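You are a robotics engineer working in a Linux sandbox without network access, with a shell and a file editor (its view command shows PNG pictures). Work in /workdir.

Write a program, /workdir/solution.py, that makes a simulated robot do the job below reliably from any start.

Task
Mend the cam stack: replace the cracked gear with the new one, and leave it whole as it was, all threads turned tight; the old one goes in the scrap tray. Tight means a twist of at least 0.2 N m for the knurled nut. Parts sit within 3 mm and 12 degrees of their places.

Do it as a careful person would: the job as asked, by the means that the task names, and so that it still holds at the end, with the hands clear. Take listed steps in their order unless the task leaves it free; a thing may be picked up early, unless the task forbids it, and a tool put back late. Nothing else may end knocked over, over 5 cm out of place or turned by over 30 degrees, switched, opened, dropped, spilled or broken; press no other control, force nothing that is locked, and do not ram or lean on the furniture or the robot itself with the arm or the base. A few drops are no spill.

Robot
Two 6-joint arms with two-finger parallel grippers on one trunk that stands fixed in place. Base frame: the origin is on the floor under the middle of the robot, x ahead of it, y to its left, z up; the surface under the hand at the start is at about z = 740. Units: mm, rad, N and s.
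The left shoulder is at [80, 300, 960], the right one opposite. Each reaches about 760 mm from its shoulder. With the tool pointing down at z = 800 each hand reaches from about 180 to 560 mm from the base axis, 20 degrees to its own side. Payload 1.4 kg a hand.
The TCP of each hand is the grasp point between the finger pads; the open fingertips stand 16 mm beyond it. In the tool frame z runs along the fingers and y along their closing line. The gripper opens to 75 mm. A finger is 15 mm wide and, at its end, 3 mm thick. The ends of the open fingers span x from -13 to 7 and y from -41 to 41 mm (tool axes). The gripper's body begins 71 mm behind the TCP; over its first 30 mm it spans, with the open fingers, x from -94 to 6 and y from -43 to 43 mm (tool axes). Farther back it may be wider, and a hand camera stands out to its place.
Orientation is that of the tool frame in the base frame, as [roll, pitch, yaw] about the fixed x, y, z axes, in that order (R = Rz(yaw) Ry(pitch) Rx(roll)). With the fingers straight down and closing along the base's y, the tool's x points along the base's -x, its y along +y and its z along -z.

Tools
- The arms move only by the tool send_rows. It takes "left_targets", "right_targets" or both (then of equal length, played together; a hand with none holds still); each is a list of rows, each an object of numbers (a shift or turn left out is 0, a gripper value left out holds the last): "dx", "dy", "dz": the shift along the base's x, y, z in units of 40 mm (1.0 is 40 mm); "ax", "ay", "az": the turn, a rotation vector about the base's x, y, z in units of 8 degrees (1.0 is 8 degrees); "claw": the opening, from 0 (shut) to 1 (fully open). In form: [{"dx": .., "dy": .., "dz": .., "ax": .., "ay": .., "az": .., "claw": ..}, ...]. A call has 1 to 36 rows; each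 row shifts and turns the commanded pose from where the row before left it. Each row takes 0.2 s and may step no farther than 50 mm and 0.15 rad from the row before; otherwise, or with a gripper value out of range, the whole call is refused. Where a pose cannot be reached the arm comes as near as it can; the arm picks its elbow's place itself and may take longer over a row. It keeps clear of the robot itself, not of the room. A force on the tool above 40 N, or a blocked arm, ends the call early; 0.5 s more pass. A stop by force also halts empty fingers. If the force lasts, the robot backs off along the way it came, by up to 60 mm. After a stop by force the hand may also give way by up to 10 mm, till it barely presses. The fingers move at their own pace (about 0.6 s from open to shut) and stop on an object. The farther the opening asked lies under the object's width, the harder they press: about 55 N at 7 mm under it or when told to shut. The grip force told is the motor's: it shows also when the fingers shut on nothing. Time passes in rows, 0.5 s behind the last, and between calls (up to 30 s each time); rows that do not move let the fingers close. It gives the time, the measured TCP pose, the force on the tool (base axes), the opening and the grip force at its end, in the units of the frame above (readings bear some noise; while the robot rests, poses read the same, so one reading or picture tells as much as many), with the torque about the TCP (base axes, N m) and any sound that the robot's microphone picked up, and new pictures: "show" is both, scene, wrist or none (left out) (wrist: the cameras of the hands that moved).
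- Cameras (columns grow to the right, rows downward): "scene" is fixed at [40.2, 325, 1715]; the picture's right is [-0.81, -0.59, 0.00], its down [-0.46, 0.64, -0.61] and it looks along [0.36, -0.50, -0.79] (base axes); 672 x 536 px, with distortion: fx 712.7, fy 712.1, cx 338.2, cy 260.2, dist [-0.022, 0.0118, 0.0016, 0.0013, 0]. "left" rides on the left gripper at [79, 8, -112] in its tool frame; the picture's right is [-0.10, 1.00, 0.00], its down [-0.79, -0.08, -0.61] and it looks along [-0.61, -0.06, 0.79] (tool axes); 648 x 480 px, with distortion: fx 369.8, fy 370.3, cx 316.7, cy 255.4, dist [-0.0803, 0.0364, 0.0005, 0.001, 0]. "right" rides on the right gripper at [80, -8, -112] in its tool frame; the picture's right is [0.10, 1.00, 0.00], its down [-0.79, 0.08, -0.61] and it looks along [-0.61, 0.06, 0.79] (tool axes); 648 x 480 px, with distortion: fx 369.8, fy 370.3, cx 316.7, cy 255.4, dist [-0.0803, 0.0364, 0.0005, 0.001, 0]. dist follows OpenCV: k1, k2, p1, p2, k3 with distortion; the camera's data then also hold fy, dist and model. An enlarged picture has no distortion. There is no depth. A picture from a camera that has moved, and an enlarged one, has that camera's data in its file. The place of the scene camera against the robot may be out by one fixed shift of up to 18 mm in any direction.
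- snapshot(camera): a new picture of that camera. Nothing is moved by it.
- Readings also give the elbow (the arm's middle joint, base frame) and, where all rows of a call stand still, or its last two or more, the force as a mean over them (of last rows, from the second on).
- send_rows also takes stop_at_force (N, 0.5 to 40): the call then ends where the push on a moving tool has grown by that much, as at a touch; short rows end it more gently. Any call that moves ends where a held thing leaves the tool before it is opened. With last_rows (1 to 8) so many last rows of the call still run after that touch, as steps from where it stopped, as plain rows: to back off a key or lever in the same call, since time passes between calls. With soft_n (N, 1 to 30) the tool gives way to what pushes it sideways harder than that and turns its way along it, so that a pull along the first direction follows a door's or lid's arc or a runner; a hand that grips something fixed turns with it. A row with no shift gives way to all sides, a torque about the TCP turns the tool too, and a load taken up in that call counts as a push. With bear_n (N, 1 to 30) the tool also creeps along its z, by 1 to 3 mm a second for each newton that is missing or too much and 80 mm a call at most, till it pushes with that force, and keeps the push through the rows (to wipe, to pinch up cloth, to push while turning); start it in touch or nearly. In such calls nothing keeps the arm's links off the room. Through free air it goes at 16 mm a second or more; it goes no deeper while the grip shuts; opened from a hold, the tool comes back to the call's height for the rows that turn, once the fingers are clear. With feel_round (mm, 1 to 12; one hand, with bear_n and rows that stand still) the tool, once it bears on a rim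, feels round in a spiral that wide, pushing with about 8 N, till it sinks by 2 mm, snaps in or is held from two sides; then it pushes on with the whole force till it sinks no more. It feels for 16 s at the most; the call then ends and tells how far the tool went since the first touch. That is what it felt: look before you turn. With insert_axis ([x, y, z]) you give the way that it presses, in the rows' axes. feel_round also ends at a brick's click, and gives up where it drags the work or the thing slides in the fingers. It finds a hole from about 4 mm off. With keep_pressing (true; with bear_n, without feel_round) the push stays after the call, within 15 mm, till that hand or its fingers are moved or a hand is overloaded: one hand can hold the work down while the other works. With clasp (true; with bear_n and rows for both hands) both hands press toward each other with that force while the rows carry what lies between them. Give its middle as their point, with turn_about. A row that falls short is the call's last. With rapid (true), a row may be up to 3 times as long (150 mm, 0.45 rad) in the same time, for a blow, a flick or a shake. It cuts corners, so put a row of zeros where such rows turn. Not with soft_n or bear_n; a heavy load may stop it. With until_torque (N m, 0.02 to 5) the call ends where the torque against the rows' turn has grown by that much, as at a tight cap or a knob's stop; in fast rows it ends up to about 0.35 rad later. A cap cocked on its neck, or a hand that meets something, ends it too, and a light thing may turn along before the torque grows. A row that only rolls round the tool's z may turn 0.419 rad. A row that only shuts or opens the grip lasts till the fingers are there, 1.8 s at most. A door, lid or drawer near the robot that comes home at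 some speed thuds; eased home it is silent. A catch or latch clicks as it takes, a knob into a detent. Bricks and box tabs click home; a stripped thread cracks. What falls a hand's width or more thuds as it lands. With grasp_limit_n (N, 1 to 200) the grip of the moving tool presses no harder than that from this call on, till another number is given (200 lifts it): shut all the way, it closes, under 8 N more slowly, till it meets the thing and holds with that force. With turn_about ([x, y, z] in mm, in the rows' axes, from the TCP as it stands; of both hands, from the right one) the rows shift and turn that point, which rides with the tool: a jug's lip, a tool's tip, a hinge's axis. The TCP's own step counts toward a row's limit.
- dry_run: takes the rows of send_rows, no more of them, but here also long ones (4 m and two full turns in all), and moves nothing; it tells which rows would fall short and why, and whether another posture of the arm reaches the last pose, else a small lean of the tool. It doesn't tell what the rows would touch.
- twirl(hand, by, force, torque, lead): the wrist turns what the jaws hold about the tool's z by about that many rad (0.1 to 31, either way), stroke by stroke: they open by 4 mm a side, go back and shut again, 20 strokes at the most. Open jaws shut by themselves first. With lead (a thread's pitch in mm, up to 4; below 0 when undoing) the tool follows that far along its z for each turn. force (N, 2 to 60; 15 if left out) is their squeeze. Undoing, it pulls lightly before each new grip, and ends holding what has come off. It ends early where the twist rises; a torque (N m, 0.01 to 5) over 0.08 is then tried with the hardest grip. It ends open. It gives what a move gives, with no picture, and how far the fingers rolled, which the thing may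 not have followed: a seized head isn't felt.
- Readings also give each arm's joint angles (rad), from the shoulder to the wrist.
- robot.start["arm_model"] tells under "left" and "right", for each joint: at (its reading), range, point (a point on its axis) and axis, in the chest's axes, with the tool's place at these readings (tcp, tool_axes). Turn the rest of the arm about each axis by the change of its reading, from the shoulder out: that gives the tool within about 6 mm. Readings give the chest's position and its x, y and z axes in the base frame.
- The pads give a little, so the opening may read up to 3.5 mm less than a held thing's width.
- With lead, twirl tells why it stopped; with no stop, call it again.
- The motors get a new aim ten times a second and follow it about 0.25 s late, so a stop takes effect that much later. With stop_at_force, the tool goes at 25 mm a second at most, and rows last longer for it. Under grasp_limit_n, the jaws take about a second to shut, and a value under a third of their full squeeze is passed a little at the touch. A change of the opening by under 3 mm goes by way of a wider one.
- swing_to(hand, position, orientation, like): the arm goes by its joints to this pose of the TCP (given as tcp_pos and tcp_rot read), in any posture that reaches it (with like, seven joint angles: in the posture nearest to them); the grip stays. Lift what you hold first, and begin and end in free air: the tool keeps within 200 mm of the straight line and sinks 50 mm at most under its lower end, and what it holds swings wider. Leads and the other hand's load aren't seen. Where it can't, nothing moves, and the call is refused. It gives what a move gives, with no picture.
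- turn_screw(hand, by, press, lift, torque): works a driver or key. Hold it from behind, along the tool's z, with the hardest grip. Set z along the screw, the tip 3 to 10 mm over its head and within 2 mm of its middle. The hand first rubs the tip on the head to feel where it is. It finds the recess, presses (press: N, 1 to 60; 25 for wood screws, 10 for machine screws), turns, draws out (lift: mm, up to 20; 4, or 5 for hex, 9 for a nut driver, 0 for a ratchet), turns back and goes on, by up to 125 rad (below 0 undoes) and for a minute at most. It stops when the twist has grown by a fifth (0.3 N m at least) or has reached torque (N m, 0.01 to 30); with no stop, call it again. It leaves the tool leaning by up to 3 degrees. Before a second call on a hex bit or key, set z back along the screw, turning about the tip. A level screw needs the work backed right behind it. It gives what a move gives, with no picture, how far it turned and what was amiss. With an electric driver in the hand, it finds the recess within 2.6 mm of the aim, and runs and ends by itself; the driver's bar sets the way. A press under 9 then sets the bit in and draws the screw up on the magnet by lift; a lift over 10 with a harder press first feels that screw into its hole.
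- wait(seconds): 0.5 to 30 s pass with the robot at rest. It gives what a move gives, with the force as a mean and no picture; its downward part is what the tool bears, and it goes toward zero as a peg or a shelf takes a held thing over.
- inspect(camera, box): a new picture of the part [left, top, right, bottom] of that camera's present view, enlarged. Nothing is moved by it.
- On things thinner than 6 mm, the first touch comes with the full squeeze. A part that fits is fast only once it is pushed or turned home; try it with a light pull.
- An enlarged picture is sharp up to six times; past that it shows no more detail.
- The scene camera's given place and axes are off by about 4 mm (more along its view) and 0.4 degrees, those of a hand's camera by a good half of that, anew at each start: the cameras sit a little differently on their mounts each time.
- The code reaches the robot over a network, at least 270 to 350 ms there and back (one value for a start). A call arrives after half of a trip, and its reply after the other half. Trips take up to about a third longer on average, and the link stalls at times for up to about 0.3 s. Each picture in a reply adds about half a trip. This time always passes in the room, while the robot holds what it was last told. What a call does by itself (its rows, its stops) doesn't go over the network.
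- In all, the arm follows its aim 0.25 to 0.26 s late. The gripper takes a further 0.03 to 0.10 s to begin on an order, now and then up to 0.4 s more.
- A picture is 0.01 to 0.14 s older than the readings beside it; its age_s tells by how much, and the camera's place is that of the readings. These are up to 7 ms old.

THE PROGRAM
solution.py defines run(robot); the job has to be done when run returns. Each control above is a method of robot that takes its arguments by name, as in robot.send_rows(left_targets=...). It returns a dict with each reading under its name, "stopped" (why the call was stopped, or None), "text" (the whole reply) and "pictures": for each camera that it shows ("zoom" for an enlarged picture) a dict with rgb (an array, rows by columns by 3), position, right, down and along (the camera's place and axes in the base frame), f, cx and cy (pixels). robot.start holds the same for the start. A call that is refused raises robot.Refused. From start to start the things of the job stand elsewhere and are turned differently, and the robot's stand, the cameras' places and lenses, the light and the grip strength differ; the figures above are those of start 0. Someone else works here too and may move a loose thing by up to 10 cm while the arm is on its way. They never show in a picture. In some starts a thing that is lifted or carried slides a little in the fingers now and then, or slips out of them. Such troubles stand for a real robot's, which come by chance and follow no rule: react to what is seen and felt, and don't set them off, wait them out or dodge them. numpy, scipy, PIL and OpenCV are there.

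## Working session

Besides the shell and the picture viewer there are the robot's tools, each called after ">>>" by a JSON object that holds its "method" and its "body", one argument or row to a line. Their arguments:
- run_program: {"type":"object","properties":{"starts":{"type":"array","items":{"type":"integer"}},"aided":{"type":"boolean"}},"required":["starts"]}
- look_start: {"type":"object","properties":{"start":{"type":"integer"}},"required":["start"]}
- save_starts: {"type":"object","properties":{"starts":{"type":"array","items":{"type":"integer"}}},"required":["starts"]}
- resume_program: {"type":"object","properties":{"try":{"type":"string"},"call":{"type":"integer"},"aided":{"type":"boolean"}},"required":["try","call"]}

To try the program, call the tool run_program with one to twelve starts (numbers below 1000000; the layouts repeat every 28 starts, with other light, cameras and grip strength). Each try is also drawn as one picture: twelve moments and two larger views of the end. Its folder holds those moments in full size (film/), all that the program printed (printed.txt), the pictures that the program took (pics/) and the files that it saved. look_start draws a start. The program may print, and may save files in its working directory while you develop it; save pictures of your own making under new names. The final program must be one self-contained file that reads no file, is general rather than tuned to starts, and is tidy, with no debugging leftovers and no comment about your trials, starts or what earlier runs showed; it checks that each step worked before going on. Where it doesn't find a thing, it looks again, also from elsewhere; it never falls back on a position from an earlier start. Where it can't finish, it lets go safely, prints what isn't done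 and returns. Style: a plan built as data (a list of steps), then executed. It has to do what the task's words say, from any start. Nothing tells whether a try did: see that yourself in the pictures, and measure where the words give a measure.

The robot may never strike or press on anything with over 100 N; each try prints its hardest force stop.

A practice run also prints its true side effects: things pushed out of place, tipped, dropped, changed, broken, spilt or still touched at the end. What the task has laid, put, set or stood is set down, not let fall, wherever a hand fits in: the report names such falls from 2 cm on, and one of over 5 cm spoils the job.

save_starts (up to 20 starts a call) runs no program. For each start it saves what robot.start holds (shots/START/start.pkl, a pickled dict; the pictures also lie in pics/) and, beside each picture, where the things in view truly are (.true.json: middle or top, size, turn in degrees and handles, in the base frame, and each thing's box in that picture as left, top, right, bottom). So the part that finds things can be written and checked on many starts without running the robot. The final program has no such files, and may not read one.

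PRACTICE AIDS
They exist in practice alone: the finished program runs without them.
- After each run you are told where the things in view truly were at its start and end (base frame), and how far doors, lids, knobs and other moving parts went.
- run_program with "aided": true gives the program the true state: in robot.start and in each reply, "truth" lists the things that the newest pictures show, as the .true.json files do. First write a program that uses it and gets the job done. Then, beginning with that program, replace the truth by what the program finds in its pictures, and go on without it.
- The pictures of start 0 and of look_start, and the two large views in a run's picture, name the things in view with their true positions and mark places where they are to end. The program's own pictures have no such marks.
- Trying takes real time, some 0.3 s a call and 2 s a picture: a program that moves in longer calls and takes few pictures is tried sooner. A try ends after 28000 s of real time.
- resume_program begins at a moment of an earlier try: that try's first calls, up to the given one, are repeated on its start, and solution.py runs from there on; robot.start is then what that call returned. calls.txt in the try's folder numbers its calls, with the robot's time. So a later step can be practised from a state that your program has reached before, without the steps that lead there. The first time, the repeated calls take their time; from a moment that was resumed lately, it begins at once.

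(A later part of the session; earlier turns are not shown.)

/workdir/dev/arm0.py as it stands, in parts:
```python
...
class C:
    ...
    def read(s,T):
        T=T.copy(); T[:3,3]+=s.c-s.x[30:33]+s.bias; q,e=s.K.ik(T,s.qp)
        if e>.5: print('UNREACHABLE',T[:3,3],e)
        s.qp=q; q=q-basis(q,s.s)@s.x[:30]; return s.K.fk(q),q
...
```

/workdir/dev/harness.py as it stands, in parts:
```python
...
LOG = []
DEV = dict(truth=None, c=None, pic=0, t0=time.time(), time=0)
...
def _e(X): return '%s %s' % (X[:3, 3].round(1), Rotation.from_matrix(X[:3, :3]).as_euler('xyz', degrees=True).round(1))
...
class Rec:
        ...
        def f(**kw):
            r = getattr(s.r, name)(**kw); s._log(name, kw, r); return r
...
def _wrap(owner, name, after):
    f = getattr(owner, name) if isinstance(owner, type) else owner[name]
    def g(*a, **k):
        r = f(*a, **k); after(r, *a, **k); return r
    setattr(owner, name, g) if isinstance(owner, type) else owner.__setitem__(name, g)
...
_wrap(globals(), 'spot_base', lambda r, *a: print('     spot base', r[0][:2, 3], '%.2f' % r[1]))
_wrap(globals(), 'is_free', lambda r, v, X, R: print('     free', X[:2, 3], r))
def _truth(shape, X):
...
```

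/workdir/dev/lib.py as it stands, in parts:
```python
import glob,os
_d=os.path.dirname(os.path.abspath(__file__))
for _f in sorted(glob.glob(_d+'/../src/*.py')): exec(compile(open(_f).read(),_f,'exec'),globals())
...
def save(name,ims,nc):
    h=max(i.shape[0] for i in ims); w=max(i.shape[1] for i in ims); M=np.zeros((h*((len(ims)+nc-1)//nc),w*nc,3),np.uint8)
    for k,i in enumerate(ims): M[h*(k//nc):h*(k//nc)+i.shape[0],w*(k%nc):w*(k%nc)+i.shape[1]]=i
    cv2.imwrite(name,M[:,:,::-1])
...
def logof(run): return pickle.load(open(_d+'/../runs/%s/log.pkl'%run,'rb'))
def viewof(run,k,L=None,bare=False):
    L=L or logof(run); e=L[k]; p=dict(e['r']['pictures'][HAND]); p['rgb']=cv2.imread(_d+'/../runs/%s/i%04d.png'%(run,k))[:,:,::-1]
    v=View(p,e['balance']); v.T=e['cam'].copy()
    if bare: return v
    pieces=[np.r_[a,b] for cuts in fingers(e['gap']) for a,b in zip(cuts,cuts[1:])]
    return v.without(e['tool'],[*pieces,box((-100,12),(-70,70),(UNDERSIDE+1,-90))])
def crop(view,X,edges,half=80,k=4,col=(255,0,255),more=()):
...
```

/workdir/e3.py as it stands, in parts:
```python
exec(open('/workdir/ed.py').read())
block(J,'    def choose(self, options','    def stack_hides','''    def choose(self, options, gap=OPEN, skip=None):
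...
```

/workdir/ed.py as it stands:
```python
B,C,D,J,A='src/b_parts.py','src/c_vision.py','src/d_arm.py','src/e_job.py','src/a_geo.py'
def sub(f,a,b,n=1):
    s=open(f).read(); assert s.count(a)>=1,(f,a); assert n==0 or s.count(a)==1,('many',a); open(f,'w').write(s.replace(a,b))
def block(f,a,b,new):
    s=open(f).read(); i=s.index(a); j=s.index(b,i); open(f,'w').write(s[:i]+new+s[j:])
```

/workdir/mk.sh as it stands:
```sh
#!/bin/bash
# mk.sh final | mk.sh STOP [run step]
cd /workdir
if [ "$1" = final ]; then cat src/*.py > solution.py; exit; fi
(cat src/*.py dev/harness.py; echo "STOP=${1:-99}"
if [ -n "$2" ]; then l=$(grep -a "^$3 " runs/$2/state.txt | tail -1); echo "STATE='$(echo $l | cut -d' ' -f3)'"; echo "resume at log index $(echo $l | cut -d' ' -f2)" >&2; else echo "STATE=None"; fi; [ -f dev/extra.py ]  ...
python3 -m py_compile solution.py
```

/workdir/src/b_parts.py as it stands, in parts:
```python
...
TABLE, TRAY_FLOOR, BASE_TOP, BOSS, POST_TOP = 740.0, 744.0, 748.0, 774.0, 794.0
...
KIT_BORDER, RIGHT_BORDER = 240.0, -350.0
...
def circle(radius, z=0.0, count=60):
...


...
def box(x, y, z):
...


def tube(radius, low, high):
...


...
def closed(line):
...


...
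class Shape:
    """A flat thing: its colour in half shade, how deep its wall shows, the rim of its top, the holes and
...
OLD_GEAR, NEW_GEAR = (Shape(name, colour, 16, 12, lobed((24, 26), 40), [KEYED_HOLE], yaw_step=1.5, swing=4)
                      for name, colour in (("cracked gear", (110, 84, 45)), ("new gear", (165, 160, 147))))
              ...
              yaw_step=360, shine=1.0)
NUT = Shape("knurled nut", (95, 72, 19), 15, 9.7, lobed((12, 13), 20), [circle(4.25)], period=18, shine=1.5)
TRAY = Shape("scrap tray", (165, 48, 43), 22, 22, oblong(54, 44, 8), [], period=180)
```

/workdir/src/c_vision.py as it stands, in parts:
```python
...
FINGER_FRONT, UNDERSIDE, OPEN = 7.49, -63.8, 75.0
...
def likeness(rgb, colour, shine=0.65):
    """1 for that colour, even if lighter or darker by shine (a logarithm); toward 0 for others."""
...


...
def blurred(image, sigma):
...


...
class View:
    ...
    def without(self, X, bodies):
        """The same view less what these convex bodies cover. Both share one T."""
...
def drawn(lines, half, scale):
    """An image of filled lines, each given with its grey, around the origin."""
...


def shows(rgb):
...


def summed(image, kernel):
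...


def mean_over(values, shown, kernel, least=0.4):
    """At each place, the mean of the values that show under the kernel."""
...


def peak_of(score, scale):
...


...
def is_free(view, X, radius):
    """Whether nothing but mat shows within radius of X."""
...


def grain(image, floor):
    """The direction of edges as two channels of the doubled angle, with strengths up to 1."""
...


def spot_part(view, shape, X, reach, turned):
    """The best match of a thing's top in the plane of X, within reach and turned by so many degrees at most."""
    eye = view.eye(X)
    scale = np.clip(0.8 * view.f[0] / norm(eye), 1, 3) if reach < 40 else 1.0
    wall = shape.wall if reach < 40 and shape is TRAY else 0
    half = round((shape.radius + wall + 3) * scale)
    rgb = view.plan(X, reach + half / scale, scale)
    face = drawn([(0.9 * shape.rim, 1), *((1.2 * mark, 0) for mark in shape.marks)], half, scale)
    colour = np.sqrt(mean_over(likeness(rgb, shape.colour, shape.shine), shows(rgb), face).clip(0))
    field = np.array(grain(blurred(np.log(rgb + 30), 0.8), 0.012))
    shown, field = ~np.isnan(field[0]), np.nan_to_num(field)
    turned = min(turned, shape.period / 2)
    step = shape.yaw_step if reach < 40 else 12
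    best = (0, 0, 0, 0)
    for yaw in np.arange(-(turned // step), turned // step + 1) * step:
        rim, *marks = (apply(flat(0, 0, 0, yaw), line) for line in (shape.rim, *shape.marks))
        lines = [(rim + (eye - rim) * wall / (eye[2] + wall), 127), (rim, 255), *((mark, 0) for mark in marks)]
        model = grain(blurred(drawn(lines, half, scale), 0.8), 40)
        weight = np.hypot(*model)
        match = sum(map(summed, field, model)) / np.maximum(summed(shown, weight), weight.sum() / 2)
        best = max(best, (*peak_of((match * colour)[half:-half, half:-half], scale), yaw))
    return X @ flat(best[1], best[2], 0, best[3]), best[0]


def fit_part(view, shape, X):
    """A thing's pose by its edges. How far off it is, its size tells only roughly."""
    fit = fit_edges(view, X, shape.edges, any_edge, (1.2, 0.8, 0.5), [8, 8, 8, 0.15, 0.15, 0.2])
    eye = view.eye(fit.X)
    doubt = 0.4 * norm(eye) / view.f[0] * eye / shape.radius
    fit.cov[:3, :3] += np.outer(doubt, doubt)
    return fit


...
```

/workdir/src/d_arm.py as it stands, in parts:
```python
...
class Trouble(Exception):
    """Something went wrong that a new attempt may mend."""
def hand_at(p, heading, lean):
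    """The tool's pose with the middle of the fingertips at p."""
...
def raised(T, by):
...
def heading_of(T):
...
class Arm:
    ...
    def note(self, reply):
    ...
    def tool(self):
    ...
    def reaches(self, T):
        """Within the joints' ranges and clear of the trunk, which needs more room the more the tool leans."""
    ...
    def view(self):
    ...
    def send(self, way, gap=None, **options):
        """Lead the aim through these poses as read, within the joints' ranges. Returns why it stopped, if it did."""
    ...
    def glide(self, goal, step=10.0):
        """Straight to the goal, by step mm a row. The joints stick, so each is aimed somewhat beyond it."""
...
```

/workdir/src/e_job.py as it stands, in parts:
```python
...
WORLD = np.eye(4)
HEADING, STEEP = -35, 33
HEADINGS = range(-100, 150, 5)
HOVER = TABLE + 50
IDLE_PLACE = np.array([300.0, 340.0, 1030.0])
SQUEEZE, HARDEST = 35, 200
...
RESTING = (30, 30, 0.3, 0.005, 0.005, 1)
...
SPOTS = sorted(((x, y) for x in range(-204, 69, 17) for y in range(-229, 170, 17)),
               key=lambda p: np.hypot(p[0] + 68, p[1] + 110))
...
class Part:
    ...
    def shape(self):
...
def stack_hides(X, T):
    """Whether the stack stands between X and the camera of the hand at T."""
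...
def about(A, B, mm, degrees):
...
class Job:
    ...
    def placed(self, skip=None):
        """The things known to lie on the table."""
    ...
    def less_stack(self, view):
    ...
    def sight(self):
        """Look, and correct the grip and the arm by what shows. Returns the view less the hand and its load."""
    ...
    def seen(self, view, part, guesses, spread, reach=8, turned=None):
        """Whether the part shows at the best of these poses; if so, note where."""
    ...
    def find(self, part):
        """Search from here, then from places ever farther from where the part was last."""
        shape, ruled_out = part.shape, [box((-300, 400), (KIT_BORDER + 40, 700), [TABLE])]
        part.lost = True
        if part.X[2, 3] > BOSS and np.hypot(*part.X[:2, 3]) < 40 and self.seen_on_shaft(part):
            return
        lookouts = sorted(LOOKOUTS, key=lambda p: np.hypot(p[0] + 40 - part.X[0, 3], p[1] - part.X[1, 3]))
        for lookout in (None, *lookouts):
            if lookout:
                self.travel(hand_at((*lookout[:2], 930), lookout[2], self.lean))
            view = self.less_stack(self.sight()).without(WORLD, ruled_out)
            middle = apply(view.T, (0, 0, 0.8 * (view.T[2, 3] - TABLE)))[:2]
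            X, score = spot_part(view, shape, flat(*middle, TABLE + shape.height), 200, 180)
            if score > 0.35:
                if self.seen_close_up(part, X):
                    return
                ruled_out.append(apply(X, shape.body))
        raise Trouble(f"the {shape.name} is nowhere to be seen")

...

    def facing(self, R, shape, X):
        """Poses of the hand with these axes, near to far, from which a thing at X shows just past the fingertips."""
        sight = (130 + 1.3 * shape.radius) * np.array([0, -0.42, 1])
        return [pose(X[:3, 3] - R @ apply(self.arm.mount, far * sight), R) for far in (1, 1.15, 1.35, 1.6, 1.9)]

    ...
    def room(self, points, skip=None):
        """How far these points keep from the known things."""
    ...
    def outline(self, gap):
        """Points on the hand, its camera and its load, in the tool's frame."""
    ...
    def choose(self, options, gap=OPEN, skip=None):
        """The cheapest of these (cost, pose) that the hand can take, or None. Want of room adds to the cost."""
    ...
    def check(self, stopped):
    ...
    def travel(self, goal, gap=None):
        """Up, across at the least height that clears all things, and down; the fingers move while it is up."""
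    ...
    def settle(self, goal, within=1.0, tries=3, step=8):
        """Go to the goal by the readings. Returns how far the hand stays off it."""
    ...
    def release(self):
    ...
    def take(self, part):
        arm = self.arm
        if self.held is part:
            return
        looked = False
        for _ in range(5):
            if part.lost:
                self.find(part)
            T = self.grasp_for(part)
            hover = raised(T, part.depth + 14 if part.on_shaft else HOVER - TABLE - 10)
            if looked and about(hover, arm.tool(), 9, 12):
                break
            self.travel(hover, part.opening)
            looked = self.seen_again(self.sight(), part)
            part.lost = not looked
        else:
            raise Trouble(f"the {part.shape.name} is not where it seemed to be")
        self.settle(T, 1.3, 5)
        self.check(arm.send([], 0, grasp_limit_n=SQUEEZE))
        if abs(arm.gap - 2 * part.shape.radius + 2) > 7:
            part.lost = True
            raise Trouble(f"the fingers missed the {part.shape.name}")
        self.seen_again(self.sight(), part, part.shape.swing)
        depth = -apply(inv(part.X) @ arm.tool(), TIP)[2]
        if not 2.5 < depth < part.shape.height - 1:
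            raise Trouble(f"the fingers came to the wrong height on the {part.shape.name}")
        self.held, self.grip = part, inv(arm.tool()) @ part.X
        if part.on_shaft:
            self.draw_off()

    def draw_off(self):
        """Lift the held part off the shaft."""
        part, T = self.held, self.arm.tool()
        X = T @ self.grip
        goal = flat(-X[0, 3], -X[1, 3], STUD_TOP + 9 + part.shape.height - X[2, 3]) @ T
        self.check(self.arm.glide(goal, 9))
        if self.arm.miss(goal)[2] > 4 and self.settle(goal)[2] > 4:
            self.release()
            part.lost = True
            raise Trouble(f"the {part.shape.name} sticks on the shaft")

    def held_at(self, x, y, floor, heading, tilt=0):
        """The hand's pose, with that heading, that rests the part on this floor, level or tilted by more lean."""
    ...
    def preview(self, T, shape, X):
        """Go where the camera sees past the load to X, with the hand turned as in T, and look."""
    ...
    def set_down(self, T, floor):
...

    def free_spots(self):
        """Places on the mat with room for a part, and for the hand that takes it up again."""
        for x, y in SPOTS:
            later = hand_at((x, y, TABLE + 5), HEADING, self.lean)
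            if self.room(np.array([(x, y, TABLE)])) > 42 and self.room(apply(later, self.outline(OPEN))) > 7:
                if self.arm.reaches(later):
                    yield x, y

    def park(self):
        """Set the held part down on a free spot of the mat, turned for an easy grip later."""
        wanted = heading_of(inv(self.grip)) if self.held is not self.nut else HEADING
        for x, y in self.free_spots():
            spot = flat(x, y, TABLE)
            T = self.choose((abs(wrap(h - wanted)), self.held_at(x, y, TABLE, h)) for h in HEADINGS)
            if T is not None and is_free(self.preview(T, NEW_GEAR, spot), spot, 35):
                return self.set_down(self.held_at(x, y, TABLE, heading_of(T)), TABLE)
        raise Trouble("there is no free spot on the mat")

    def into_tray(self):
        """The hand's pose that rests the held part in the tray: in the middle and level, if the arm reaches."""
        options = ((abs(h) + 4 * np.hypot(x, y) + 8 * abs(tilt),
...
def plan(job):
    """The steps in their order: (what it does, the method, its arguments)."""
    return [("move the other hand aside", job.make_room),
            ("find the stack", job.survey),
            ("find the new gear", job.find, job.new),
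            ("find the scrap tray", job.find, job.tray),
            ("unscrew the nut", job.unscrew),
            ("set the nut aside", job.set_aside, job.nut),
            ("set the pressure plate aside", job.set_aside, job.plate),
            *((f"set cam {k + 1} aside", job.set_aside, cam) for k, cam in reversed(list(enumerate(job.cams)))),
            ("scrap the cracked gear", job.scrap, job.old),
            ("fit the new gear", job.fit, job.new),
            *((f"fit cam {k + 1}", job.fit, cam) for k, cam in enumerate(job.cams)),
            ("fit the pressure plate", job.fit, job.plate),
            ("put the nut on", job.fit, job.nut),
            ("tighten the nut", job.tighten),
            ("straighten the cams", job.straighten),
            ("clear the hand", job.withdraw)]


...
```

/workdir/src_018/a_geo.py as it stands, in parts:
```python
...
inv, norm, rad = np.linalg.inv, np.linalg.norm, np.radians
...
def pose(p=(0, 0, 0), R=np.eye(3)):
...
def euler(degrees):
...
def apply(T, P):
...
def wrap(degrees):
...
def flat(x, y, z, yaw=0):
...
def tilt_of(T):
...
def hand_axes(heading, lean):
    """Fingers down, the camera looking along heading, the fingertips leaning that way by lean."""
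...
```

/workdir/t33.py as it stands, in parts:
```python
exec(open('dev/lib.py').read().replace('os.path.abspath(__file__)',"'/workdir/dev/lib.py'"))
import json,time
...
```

```bash
cd /workdir; cat > e4.py <<'E'
exec(open('/workdir/ed.py').read())
sub(J,'''        wanted = heading_of(inv(self.grip)) if self.held is not self.nut else HEADING
        for x, y in self.free_spots():
            spot = flat(x, y, TABLE)
            T = self.choose((abs(wrap(h - wanted)), self.held_at(x, y, TABLE, h)) for h in HEADINGS)
            if T is not None and is_free(self.preview(T, NEW_GEAR, spot), spot, 35):
                return self.set_down(self.held_at(x, y, TABLE, heading_of(T)), TABLE)
''','''        wanted = heading_of(inv(self.grip)) if self.held is not self.nut else HEADING
        taken = []
        for x, y in self.free_spots(taken):
            spot = flat(x, y, TABLE)
            T = self.choose((abs(wrap(h - wanted)), self.held_at(x, y, TABLE, h)) for h in HEADINGS)
            if T is not None:
                if is_free(self.preview(T, NEW_GEAR, spot), spot, 35):
                    return self.set_down(self.held_at(x, y, TABLE, heading_of(T)), TABLE)
                taken.append((x, y))
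''')
block(J,'    def free_spots(self):','    def park(','''    def free_spots(self, taken=()):
        """Places on the mat with room for a part, and for the hand that takes it up again."""
        for x, y in SPOTS:
            if self.room(np.array([(x, y, TABLE)])) > 39 and all(np.hypot(x - u, y - v) > 50 for u, v in taken):
                later = hand_at((x, y, TABLE + 5), HEADING, self.lean)
                if self.arm.reaches(later) and self.room(apply(later, self.outline(OPEN))) > 7:
                    yield x, y

''')
# ---- vision of a tumbled nut
block(C,'def spot_part(view','def fit_part','''def edge_field(rgb):
    return np.array(grain(blurred(np.log(rgb + 30), 0.8), 0.012))


def edge_match(field, drawing):
    """At each place, how well the picture's edges run along those of the drawing."""
    model = grain(blurred(drawing, 0.8), 40)
    weight = np.hypot(*model)
    match = sum(map(summed, np.nan_to_num(field), model))
    return match / np.maximum(summed(~np.isnan(field[0]), weight), weight.sum() / 2)


def spot_part(view, shape, X, reach, turned):
    """The best match of a thing's top in the plane of X, within reach and turned by so many degrees at most."""
    eye = view.eye(X)
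    scale = np.clip(0.8 * view.f[0] / norm(eye), 1, 3) if reach < 40 else 1.0
    wall = shape.wall if reach < 40 and shape is TRAY else 0
    half = round((shape.radius + wall + 3) * scale)
    rgb = view.plan(X, reach + half / scale, scale)
    face = drawn([(0.9 * shape.rim, 1), *((1.2 * mark, 0) for mark in shape.marks)], half, scale)
    colour = np.sqrt(mean_over(likeness(rgb, shape.colour, shape.shine), shows(rgb), face).clip(0))
    field = edge_field(rgb)
    turned = min(turned, shape.period / 2)
    step = shape.yaw_step if reach < 40 else 12
    best = (0, 0, 0, 0)
    for yaw in np.arange(-(turned // step), turned // step + 1) * step:
        rim, *marks = (apply(flat(0, 0, 0, yaw), line) for line in (shape.rim, *shape.marks))
        lines = [(rim + (eye - rim) * wall / (eye[2] + wall), 127), (rim, 255), *((mark, 0) for mark in marks)]
        score = edge_match(field, drawn(lines, half, scale)) * colour
        best = max(best, (*peak_of(score[half:-half, half:-half], scale), yaw))
    return X @ flat(best[1], best[2], 0, best[3]), best[0]


def brass(rgb):
    return likeness(rgb, NUT.colour, NUT.shine) > 0.1


def spot_nut(view, X, reach):
    """A brass thing of the nut's size, however it lies, within reach of X."""
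    rgb = view.plan(X, reach + 28, 1)
    inside, around = drawn([(circle(9), 1)], 28, 1), drawn([(circle(27), 1), (circle(21), 0)], 28, 1)
    score = mean_over(brass(rgb), shows(rgb), inside, 0.6) * mean_over(~brass(rgb), shows(rgb), around) ** 4
    score, x, y = peak_of(blurred(score, 2), 1)
    return X @ flat(x, y, 0), score


def nut_drawing(X, eye, half, scale):
    """The nut at X as it shows from the eye in the plane z = 0, painted from back to front."""
    def cover(*rings):
        P = apply(X, np.concatenate([circle(*ring, 30) for ring in rings]))
        return cv2.convexHull(np.float32(eye + (P - eye) * eye[2] / (eye[2] - P[:, 2:]))[:, :2].copy())[:, 0]

    top, neck, foot = 0, -NUT.wall, -NUT.height
    hub, head = (cover((HUB, neck), (HUB, foot)), 80), (cover((12.6, top), (12.6, neck)), 140)
    level = apply(inv(X), eye)[2]
    if level > top:
        lines = [hub, head, (cover((12.6, top)), 255), (cover((4.25, top)), 60)]
    else:
        lines = [head, (cover((12.6, neck)), 240), hub, (cover((HUB, foot)), 200), (cover((4.25, foot)), 60)]
    return drawn(lines, half, scale)


def lie_of_nut(view, X, reach=16):
    """The pose and score of a nut on the mat near X: upright, askew on its hub, on its side or on its face."""
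    X, scale, half = flat(*X[:2, 3], TABLE + 10), 2, 72
    eye, rgb = view.eye(X), view.plan(X, reach + half / scale, scale)
    field, shown, colour = edge_field(rgb), shows(rgb), brass(rgb)
    best = (X, 0)
    for tilt, yaw in [(0, 0), (180, 0), *((tilt, yaw) for tilt in (47, 90) for yaw in range(0, 360, 10))]:
        Y = pose(R=euler((0, tilt, yaw))) @ flat(0, 0, NUT.wall / 2)
        Y[2, 3] -= apply(Y, NUT_BODY)[:, 2].min() + 10
        drawing = nut_drawing(Y, eye, half, scale)
        inside = np.uint8(drawing > 30)
        around = cv2.dilate(inside, np.ones((13, 13))) - inside
        score = mean_over(colour, shown, inside, 0.7) * mean_over(~colour, shown, around)
        score, x, y = peak_of((score ** 3 * edge_match(field, drawing))[half:-half, half:-half], scale)
        best = max(best, (X @ flat(x, y, 0) @ Y, score), key=lambda option: option[1])
    return best


''')
sub(B,'''TRAY = Shape(''','''HUB = 8.0
NUT_BODY = np.r_[tube(12.8, -NUT.wall, 0), circle(HUB, -NUT.height, 16)]
TRAY = Shape(''')
E
python3 e4.py; cat > t34.py <<'E'
exec(open('dev/lib.py').read().replace('os.path.abspath(__file__)',"'/workdir/dev/lib.py'"))
import sys,time
run=sys.argv[1]; L=logof(run); ims=[]
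c=np.array([t for t in L[0]['r']['truth'] if t['name']=='cracked gear'][0]['centre'])*[1,1,0] if len(sys.argv)<5 else np.array(eval(sys.argv[4]))
def rings(e): return np.r_[circle(12.6,0),circle(12.6,-9.7),circle(8,-15),circle(4.25,0,20),circle(4.25,-15,20)],None
for k in range(int(sys.argv[2]),min(len(L),int(sys.argv[3]))):
    if 'cam' not in L[k]: continue
    v=viewof(run,k,L)
    t=[t for t in L[k]['r']['truth'] if t['name']=='knurled nut']
    if not t: continue
    t=t[0]; p=np.array(t['centre'])-c
    v=v.without(WORLD,[tube(26, BASE_TOP + 10, 858),box((-300, 400), (KIT_BORDER + 40, 700), [TABLE])])
    middle = apply(v.T, (0, 0, 0.8 * (v.T[2, 3] - TABLE)))[:2]
    W,s=spot_nut(v,flat(*middle,750),200); t0=time.time()
    X,sc=lie_of_nut(v,pose(p+(3,-4,0)))
    print(k,'wide %.2f'%s,(W[:2,3]-p[:2]).round(),'lie %.2f tilt %.0f az %.0f'%(sc,tilt_of(X),np.degrees(np.arctan2(X[1,2],X[0,2]))),(apply(X,(0,0,-7.5))-p).round(1),'true tilt',t['tilt'],'d %.0f'%norm(v.eye(X)),'%.2fs'%(time.time()-t0))
    ims.append(crop(v,X,rings,half=50,k=3))
save('o.png',ims[:20],5)
E
python3 t34.py 018_start48 108 140
```

```text
109 wide 1.00 [ 6. -4.] lie 0.49 tilt 90 az 120 [ 3.8 -3.8 -0.2] true tilt 90 d 178 1.84s
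112 wide 0.92 [ 4. -1.] lie 0.26 tilt 90 az -60 [ 1.2 -0.2 -0.2] true tilt 90 d 164 1.84s
115 wide 0.95 [ 4. -2.] lie 0.27 tilt 90 az -60 [ 2.2 -0.2 -0.2] true tilt 90 d 328 1.82s
118 wide 0.97 [ 6. -2.] lie 0.27 tilt 90 az 120 [ 4.8 -3.3 -0.2] true tilt 90 d 379 1.81s
121 wide 0.72 [373. 185.] lie 0.00 tilt 0 az 0 [  3.   -4.  -10.5] true tilt 90 d 298 1.70s
124 wide 0.32 [150. 452.] lie 0.00 tilt 0 az 0 [  3.   -4.  -10.5] true tilt 90 d 411 1.67s
127 wide 0.52 [145. 453.] lie 0.00 tilt 0 az 0 [  3.   -4.  -10.5] true tilt 90 d 454 1.65s
130 wide 0.00 [-185.   21.] lie 0.00 tilt 0 az 0 [  3.   -4.  -10.5] true tilt 90 d 326 1.66s
132 wide 0.00 [-184.   21.] lie 0.00 tilt 0 az 0 [  3.   -4.  -10.5] true tilt 90 d 326 1.67s
135 wide 0.95 [ 5. -1.] lie 0.26 tilt 90 az -60 [ 2.2 -0.2 -0.2] true tilt 90 d 329 1.80s
138 wide 0.96 [ 6. -1.] lie 0.29 tilt 90 az 120 [ 4.8 -3.3 -0.2] true tilt 90 d 379 1.77s
```

View /workdir/o.png

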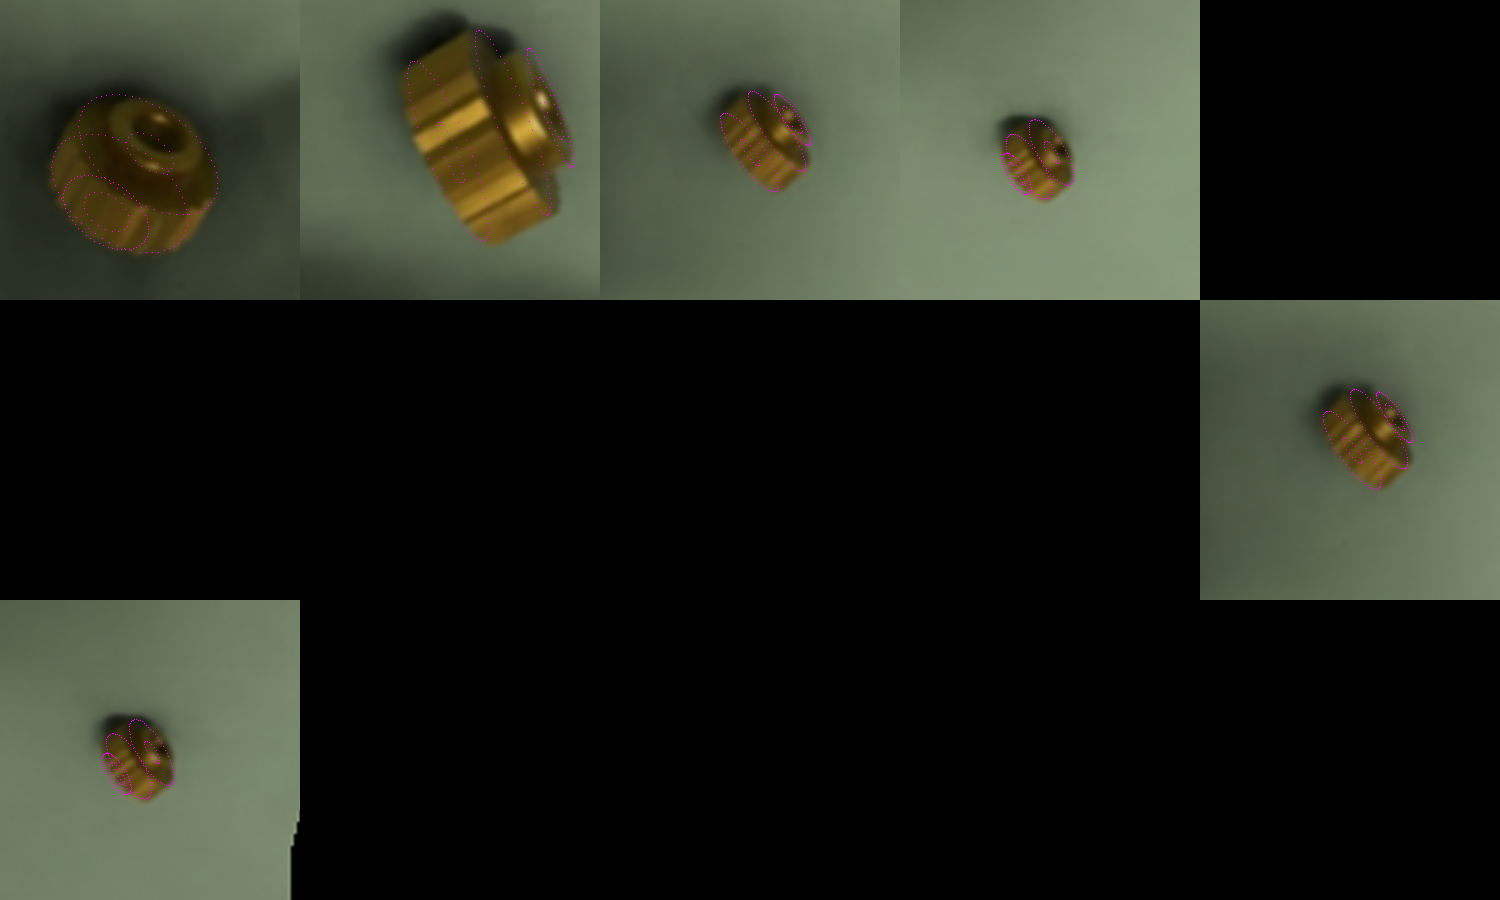

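```bash
cd /workdir; cat > e5.py <<'E'
exec(open('/workdir/ed.py').read())
block(C,'def nut_drawing','def lie_of_nut','''def nut_drawing(X, eye, half, scale):
    """The nut at X as it shows from the eye in the plane z = 0, painted from back to front."""
    def cover(*rings):
        P = apply(X, np.concatenate(rings))
        return cv2.convexHull(np.float32(eye + (P - eye) * eye[2] / (eye[2] - P[:, 2:]))[:, :2].copy())[:, 0]

    top, neck = (closed(circle(12.6, z, 40)) for z in (0, -NUT.wall))
    root, foot = (circle(HUB, z) for z in (-NUT.wall, -NUT.height))
    view = apply(inv(X), eye)
    hub = (cover(root, foot), 90)
    knurl = [(cover(top[k:k + 2], neck[k:k + 2]), 130 + k % 2 * 70) for k in np.argsort(top[:-1] @ view)]
    if view[2] > 0:
        return drawn([hub, *knurl, (cover(top), 255), (cover(circle(4.25)), 60)], half, scale)
    hole = circle(4.25, -NUT.height)
    return drawn([*knurl, (cover(neck), 255), hub, (cover(foot), 200), (cover(hole), 60)], half, scale)


''')
sub(C,'''        score, x, y = peak_of((score ** 3 * edge_match(field, drawing))[half:-half, half:-half], scale)
''','''        explained = np.hypot(*grain(blurred(drawing, 0.8), 10)).sum() / inside.sum()
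        score = score ** 3 * edge_match(field, drawing, 10) * np.sqrt(explained)
        score, x, y = peak_of(score[half:-half, half:-half], scale)
''')
sub(C,'def edge_match(field, drawing):','def edge_match(field, drawing, floor=40):')
sub(C,'model = grain(blurred(drawing, 0.8), 40)','model = grain(blurred(drawing, 0.8), floor)')
sub(C,'''    best = (X, 0)
''','''    best = (X, 0); ALL.clear()
''')
sub(C,'''        best = max(best, (X @ flat(x, y, 0) @ Y''','''        ALL.append((round(float(score),2),tilt,yaw))
        best = max(best, (X @ flat(x, y, 0) @ Y''')
sub(C,'def lie_of_nut','ALL=[]\ndef lie_of_nut')
E
python3 e5.py; python3 - <<'E'
s=open('/workdir/t34.py').read()
s=s.replace("    ims.append","    b=max(ALL); print('    rivals',sorted([a for a in ALL if a[1]!=b[1] or abs(wrap(a[2]-b[2]))>35])[::-1][:3])\n    if sc>0: ims.append")
open('/workdir/t34.py','w').write(s)
E
python3 t34.py 018_start48 108 140
```

```text
Traceback (most recent call last):
  File "/workdir/t34.py", line 15, in <module>
    X,sc=lie_of_nut(v,pose(p+(3,-4,0)))
         ~~~~~~~~~~^^^^^^^^^^^^^^^^^^^^
  File "/workdir/dev/../src/c_vision.py", line 315, in lie_of_nut
    drawing = nut_drawing(Y, eye, half, scale)
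  File "/workdir/dev/../src/c_vision.py", line 300, in nut_drawing
    return drawn([hub, *knurl, (cover(top), 255), (cover(circle(4.25)), 60)], half, scale)
  File "/workdir/dev/../src/c_vision.py", line 195, in drawn
    cv2.fillPoly(image, [np.int32((line[:, :2] * scale + half) * 16)], grey, cv2.LINE_AA, 4)
    ~~~~~~~~~~~~^^^^^^^^^^^^^^^^^^^^^^^^^^^^^^^^^^^^^^^^^^^^^^^^^^^^^^^^^^^^^^^^^^^^^^^^^^^^
cv2.error: OpenCV(4.12.0) :-1: error: (-5:Bad argument) in function 'fillPoly'
> Overload resolution failed:
>  - Scalar value for argument 'color' is not numeric
>  - Scalar value for argument 'color' is not numeric
```

```bash
cd /workdir; sed -i 's/130 + k % 2 \* 70)/200 if k % 2 else 130)/' src/c_vision.py; python3 t34.py 018_start48 108 140
```

```text
109 wide 1.00 [ 6. -4.] lie 0.33 tilt 90 az -50 [ 1.3  0.5 -0.2] true tilt 90 d 184 1.88s
    rivals [(0.31, 90, 130), (0.31, 90, 120), (0.26, 47, 150)]
112 wide 0.92 [ 4. -1.] lie 0.24 tilt 90 az -60 [ 1.2 -0.2 -0.2] true tilt 90 d 164 1.82s
    rivals [(0.16, 90, 130), (0.14, 90, 120), (0.11, 90, 140)]
115 wide 0.95 [ 4. -2.] lie 0.21 tilt 90 az -60 [ 2.7  0.3 -0.2] true tilt 90 d 328 1.76s
    rivals [(0.15, 90, 130), (0.15, 90, 120), (0.11, 90, 140)]
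118 wide 0.97 [ 6. -2.] lie 0.19 tilt 90 az 120 [ 4.3 -3.8 -0.2] true tilt 90 d 378 1.80s
    rivals [(0.18, 90, 300), (0.16, 90, 310), (0.15, 90, 290)]
121 wide 0.72 [373. 185.] lie 0.00 tilt 0 az 0 [  3.   -4.  -10.5] true tilt 90 d 298 1.74s
    rivals [(-0.0, 90, 350), (-0.0, 90, 340), (-0.0, 90, 330)]
124 wide 0.32 [150. 452.] lie 0.00 tilt 0 az 0 [  3.   -4.  -10.5] true tilt 90 d 411 1.69s
    rivals [(0.0, 90, 350), (0.0, 90, 340), (-0.0, 90, 330)]
127 wide 0.52 [145. 453.] lie 0.00 tilt 0 az 0 [  3.   -4.  -10.5] true tilt 90 d 454 1.66s
    rivals [(0.0, 90, 350), (0.0, 90, 340), (0.0, 90, 330)]
130 wide 0.00 [-185.   21.] lie 0.00 tilt 0 az 0 [  3.   -4.  -10.5] true tilt 90 d 326 1.68s
    rivals [(0.0, 90, 350), (0.0, 90, 340), (0.0, 90, 330)]
132 wide 0.00 [-184.   21.] lie 0.00 tilt 0 az 0 [  3.   -4.  -10.5] true tilt 90 d 326 1.71s
    rivals [(0.0, 90, 350), (0.0, 90, 340), (-0.0, 90, 330)]
135 wide 0.95 [ 5. -1.] lie 0.20 tilt 90 az -60 [ 2.7  0.3 -0.2] true tilt 90 d 329 1.82s
    rivals [(0.15, 90, 130), (0.15, 90, 120), (0.11, 90, 140)]
138 wide 0.96 [ 6. -1.] lie 0.19 tilt 90 az 120 [ 4.3 -3.8 -0.2] true tilt 90 d 378 1.83s
    rivals [(0.17, 90, 300), (0.16, 90, 310), (0.15, 90, 290)]
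```

```bash
cd /workdir; cat > e6.py <<'E'
exec(open('/workdir/ed.py').read())
block(C,'ALL=[]','def fit_part','''def lies_of_nut(view, X, reach=16):
    """(score, pose) for each way in which the nut may lie near X: upright, on its face, askew or on its side."""
    X, scale, half = flat(*X[:2, 3], TABLE + 10), 2, 72
    eye, rgb = view.eye(X), view.plan(X, reach + half / scale, scale)
    field, shown, colour = edge_field(rgb), shows(rgb), brass(rgb)
    lies = []
    for tilt, yaw in [(0, 0), (180, 0), *((tilt, yaw) for tilt in (47, 90) for yaw in range(0, 360, 15))]:
        Y = pose(R=euler((0, tilt, yaw))) @ flat(0, 0, NUT.wall / 2)
        Y[2, 3] -= apply(Y, NUT_BODY)[:, 2].min() + 10
        drawing = nut_drawing(Y, eye, half, scale)
        inside = np.uint8(drawing > 30)
        around = cv2.dilate(inside, np.ones((13, 13))) - inside
        outline = mean_over(colour, shown, inside, 0.7) * mean_over(~colour, shown, around)
        detail = np.hypot(*grain(blurred(drawing, 0.8), 10)).sum() / inside.sum()
        score = outline ** 3 * edge_match(field, drawing, 10) * np.sqrt(detail)
        score, x, y = peak_of(score[half:-half, half:-half], scale)
        lies.append((score, X @ flat(x, y, 0) @ Y))
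    return lies


''')
block(J,'            view = self.less_stack(self.sight()).without(WORLD, ruled_out)','    def facing(','''            known = [apply(p.X, p.shape.body) for p in self.placed(self.tray)]
            view = self.less_stack(self.sight()).without(WORLD, ruled_out + known * (part is self.nut))
            X = flat(*apply(view.T, (0, 0, 0.8 * (view.T[2, 3] - TABLE)))[:2], TABLE + shape.height)
            X, score = spot_nut(view, X, 200) if part is self.nut else spot_part(view, shape, X, 200, 180)
            if score > 0.35:
                if self.seen_lying(X) if part is self.nut else self.seen_close_up(part, X):
                    return
                ruled_out.append(apply(X, shape.body))
        raise Trouble(f"the {shape.name} is nowhere to be seen")

    def close_up(self, shape, X, heading, lean):
        """A look at what lies at X, from as near to that heading and lean as the hand can get; or None."""
        options = ((abs(h - heading) + 4 * abs(tilt - lean) + 50 * k, T)
                   for h in HEADINGS[::2] for tilt in (self.lean, 2, 22, 33, 39)
                   for k, T in enumerate(self.facing(hand_axes(h, tilt), shape, X)) if not stack_hides(X, T))
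        T = self.choose(options)
        if T is not None:
            self.travel(T, None if self.held else OPEN)
            return self.less_stack(self.sight())

    def seen_close_up(self, part, X):
        view = self.close_up(part.shape, X, 0, self.lean)
        return view is not None and self.seen(view, part, [X], RESTING, 25, 180)

    def seen_lying(self, X):
        """Tell how the nut lies near X, from a flat look and a steep one."""
        scores = 0
        for heading, lean in ((50, 39), (-30, 2)):
            view = self.close_up(NUT, X, heading, lean)
            if view is None:
                return False
            more, poses = zip(*lies_of_nut(view, X))
            scores += np.array(more)
        if scores.max() > 0.2:
            self.nut.X, self.nut.lost = poses[np.argmax(scores)], False
        return not self.nut.lost

''')
sub(J,'''        looked = False
        for _ in range(5):
            if part.lost:
                self.find(part)
''','''        looked = False
        for _ in range(7):
            if part.lost:
                self.find(part)
            if part is self.nut and tilt_of(part.X) > 30:
                self.turn_nut_over()
                continue
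''')
sub(J,'''    def draw_off(self):''','''    def turn_nut_over(self):
        """Grip the tumbled nut across its head and swing it as far toward upright as the hand can lean."""
        arm, nut = self.arm, self.nut
        tilt, facing = tilt_of(nut.X), np.degrees(np.arctan2(nut.X[1, 2], nut.X[0, 2]))
        ways = [(h, 1) for h in HEADINGS] + [(h, -1) for h in HEADINGS] if tilt > 150 else [
            (wrap(facing), 1), (wrap(facing + 180), -1)]

        def grasp(heading, lean):
            T = hand_at(apply(nut.X, (0, 0, -NUT.wall / 2)), heading, lean) @ flat(0, 0, 3)
            return raised(T, max(0, TABLE + 1.5 - apply(T, self.outline(nut.opening))[:, 2].min()))

        def swung(lean, way):
            return np.clip(lean + way * tilt, *LEANS)

        options = [(abs(h - 25) / 5 + abs(lean) / 5 - abs(swung(lean, way) - lean), grasp(h, lean), h, lean, way)
                   for h, way in ways for lean in np.linspace(*LEANS, 8)]
        T = self.choose((option[:2] for option in options), nut.opening, nut)
        if T is None:
            raise Trouble("the hand cannot get at the tumbled nut")
        heading, lean, way = next(option[2:] for option in options if option[1] is T)
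        self.travel(raised(T, 35), nut.opening)
        _, nut.X = max(lie for lie in lies_of_nut(self.less_stack(self.sight()), nut.X, 10)
                       if about(pose(R=lie[1][:3, :3]), pose(R=nut.X[:3, :3]), 1, 5))
        self.settle(grasp(heading, lean), 1.3, 4)
        nut.lost = True
        self.check(arm.send([], 0, grasp_limit_n=SQUEEZE))
        if abs(arm.gap - 25) > 4:
            raise Trouble("the fingers missed the tumbled nut")
        self.held, self.grip = nut, inv(arm.tool()) @ nut.X
        try:
            lowered = (raised(T, TABLE + 1 - apply(T, self.outline(arm.gap))[:, 2].min())
                       for spot, _ in zip(self.free_spots(), range(12))
                       for T in (hand_at((*spot, TABLE), h, swung(lean, way)) for h in HEADINGS[::3]))
            T = self.choose((abs(heading_of(T)) + k / 3, T) for k, T in enumerate(lowered))
            T = arm.tool() if T is None else T
            self.travel(raised(T, 20))
            self.settle(T, 1.5, 2)
            self.release()
        finally:
            self.held = None
        self.check(arm.glide(raised(T, 45), 20))

    def draw_off(self):''')
sub(J,'HOVER = TABLE + 50\n','LEANS = (-33, 41)\nHOVER = TABLE + 50\n')
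sub('dev/harness.py',"_wrap(globals(), 'is_free'","""def _lies(r, *a):
    t = [t for t in DEV['truth'] or [] if t['name'] == 'knurled nut']; LOG[-1]['lies'] = a[1]
    print('     lies', *('%.2f tilt %.0f az %.0f;' % (s, tilt_of(X), np.degrees(np.arctan2(X[1, 2], X[0, 2]))) for s, X in sorted(r, key=lambda o: -o[0])[:4]), 'up %.2f down %.2f' % (r[0][0], r[1][0]),
          t and DEV['c'] is not None and 'TRUE tilt %s off %s' % (t[0]['tilt'], (apply(max(r, key=lambda o: o[0])[1], (0, 0, -7.5)) + DEV['c'] - t[0]['centre']).round(1)))
_wrap(globals(), 'lies_of_nut', _lies)
_wrap(globals(), 'spot_nut', lambda r, *a: print('     wide nut', r[0][:2, 3], '%.2f' % r[1]))
_wrap(globals(), 'is_free'""")
E
python3 e6.py; sed -i 's/_, nut.X = max(lie for lie in lies_of_nut(self.less_stack(self.sight()), nut.X, 10)/nut.X = next(X for _, X in lies_of_nut(self.less_stack(self.sight()), nut.X, 10)/; s/if about(pose(R=lie\[1\]\[:3, :3\]), pose(R=nut.X\[:3, :3\]), 1, 5))/if about(X, nut.X, 50, 5))/' src/e_job.py
cat > dev/extra.py <<'E'
def probe(job):
    arm, nut = job.arm, job.nut
    arm.note(arm.robot.start); arm.aim = arm.read
    job.held = None; nut.lost = True; nut.X = flat(-70, -177, 780)
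    job.find(nut)
    print('FOUND', _e(nut.X))
    # turn it the wrong way round
    nut.X = nut.X @ flat(0, 0, -NUT.wall) @ pose(R=euler((0, 180, 0)))
    t = tilt_of(nut.X); az = np.degrees(np.arctan2(nut.X[1, 2], nut.X[0, 2])); nut.X[:3, :3] = euler((0, t, az))
    job.turn_nut_over()
    job.find(nut); print('FOUND', _e(nut.X))
    for h, l in ((0, 10), (90, 22), (-60, 33)): lies_of_nut(job.close_up(NUT, nut.X, h, l), nut.X)
    job.take(nut); print('TAKEN', _e(nut.X)); job.park()
    for h, l in ((0, 10), (90, 22), (-60, 33), (50, 39), (-30, 2)): lies_of_nut(job.close_up(NUT, nut.X, h, l), nut.X)
def _plan(job): return [None and 0 or ('x%d' % k, lambda: 0) for k in range(4)] + [('probe', lambda: probe(job))]
plan = _plan
def attempt(job, name, step, *a):
    step(*a); return True
E
./mk.sh 99 018_start48 4
```

```text
resume at log index 101
```

>>> {"method": "resume_program", "body": {
  "try": "018_start48",
  "call": 108,
  "aided": true
}}

```text
start 48: the program ran to its end; ended at 321 s after 52 calls; force stops 0; side effects: none; picture: runs/019_start48/film.png
truly, at the start (base frame, mm): new gear middle [432.0, 106.0, 748.0], turned -1.0 degrees; pattern cam middle [464.0, -80.0, 795.0], turned -90.0 degrees; pattern cam middle [464.0, -81.0, 805.0], turned -90.0 degrees; pattern cam middle [464.0, -80.0, 815.0], turned -90.0 degrees; pattern cam middle [464.0, -80.0, 825.0], turned -90.0 degrees; pattern cam middle [464.0, -80.0, 835.0], turned -90.0 degrees; pattern cam middle [464.0, -81.0, 845.0], turned -90.0 degrees; pressure plate middle [464.0, -80.0, 854.0], turned -90.0 degrees; knurled nut middle [464.0, -80.0, 865.0], turned -90.0 degrees; cracked gear middle [464.0, -80.0, 782.0], turned -90.0 degrees; scrap top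 [348.0, -114.0, 744.0], turned -88.0 degrees; scrap tray middle [348.0, -114.0, 751.0], turned -88.0 degrees; top end bell middle [449.0, 300.0, 764.0], turned -90.0 degrees; thick washer middle [419.0, 193.0, 744.0], turned -90.0 degrees; thick washer middle [474.0, 193.0, 744.0], turned -90.0 degrees; thumb nut middle [549.0, 300.0, 747.0], turned -90.0 degrees
truly, at the end (base frame, mm): new gear middle [432.0, 106.0, 748.0], turned -1.0 degrees; pattern cam middle [464.0, -80.0, 795.0], turned -89.0 degrees; pattern cam middle [464.0, -82.0, 805.0], turned -89.0 degrees; pattern cam middle [464.0, -80.0, 815.0], turned -89.0 degrees; pattern cam middle [464.0, -80.0, 825.0], turned -81.0 degrees; pattern cam middle [464.0, -80.0, 835.0], turned -81.0 degrees; pattern cam middle [464.0, -81.0, 845.0], turned -81.0 degrees; pressure plate middle [464.0, -80.0, 854.0], turned -78.0 degrees; knurled nut middle [359.0, -186.0, 747.0], turned -108.0 degrees; cracked gear middle [464.0, -80.0, 782.0], turned -89.0 degrees; scrap top [348.0, -114.0, 744.0], turned -88.0 degrees; scrap tray middle [348.0, -114.0, 751.0], turned -88.0 degrees; top end bell middle [449.0, 300.0, 764.0], turned -90.0 degrees; thick washer middle [419.0, 193.0, 744.0], turned -90.0 degrees; thick washer middle [474.0, 193.0, 744.0], turned -90.0 degrees; thumb nut middle [549.0, 300.0, 747.0], turned -90.0 degrees
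solution.py:1603: UserWarning: Gimbal lock detected. Setting third angle to zero since it is not possible to uniquely determine all angles.
  def _plan(job): return [None and 0 or ('x%d' % k, lambda: 0) for k in range(4)] + [('probe', lambda: probe(job))]
FOUND [ -58.2 -194.4  752.8] [45. 90.  0.]
FOUND [ -65.2 -124.   740. ] [180.   0. 180.]
Traceback (most recent call last):
<run_path>.Trouble: the knurled nut slipped from the fingers
END t 321 wall 437
```

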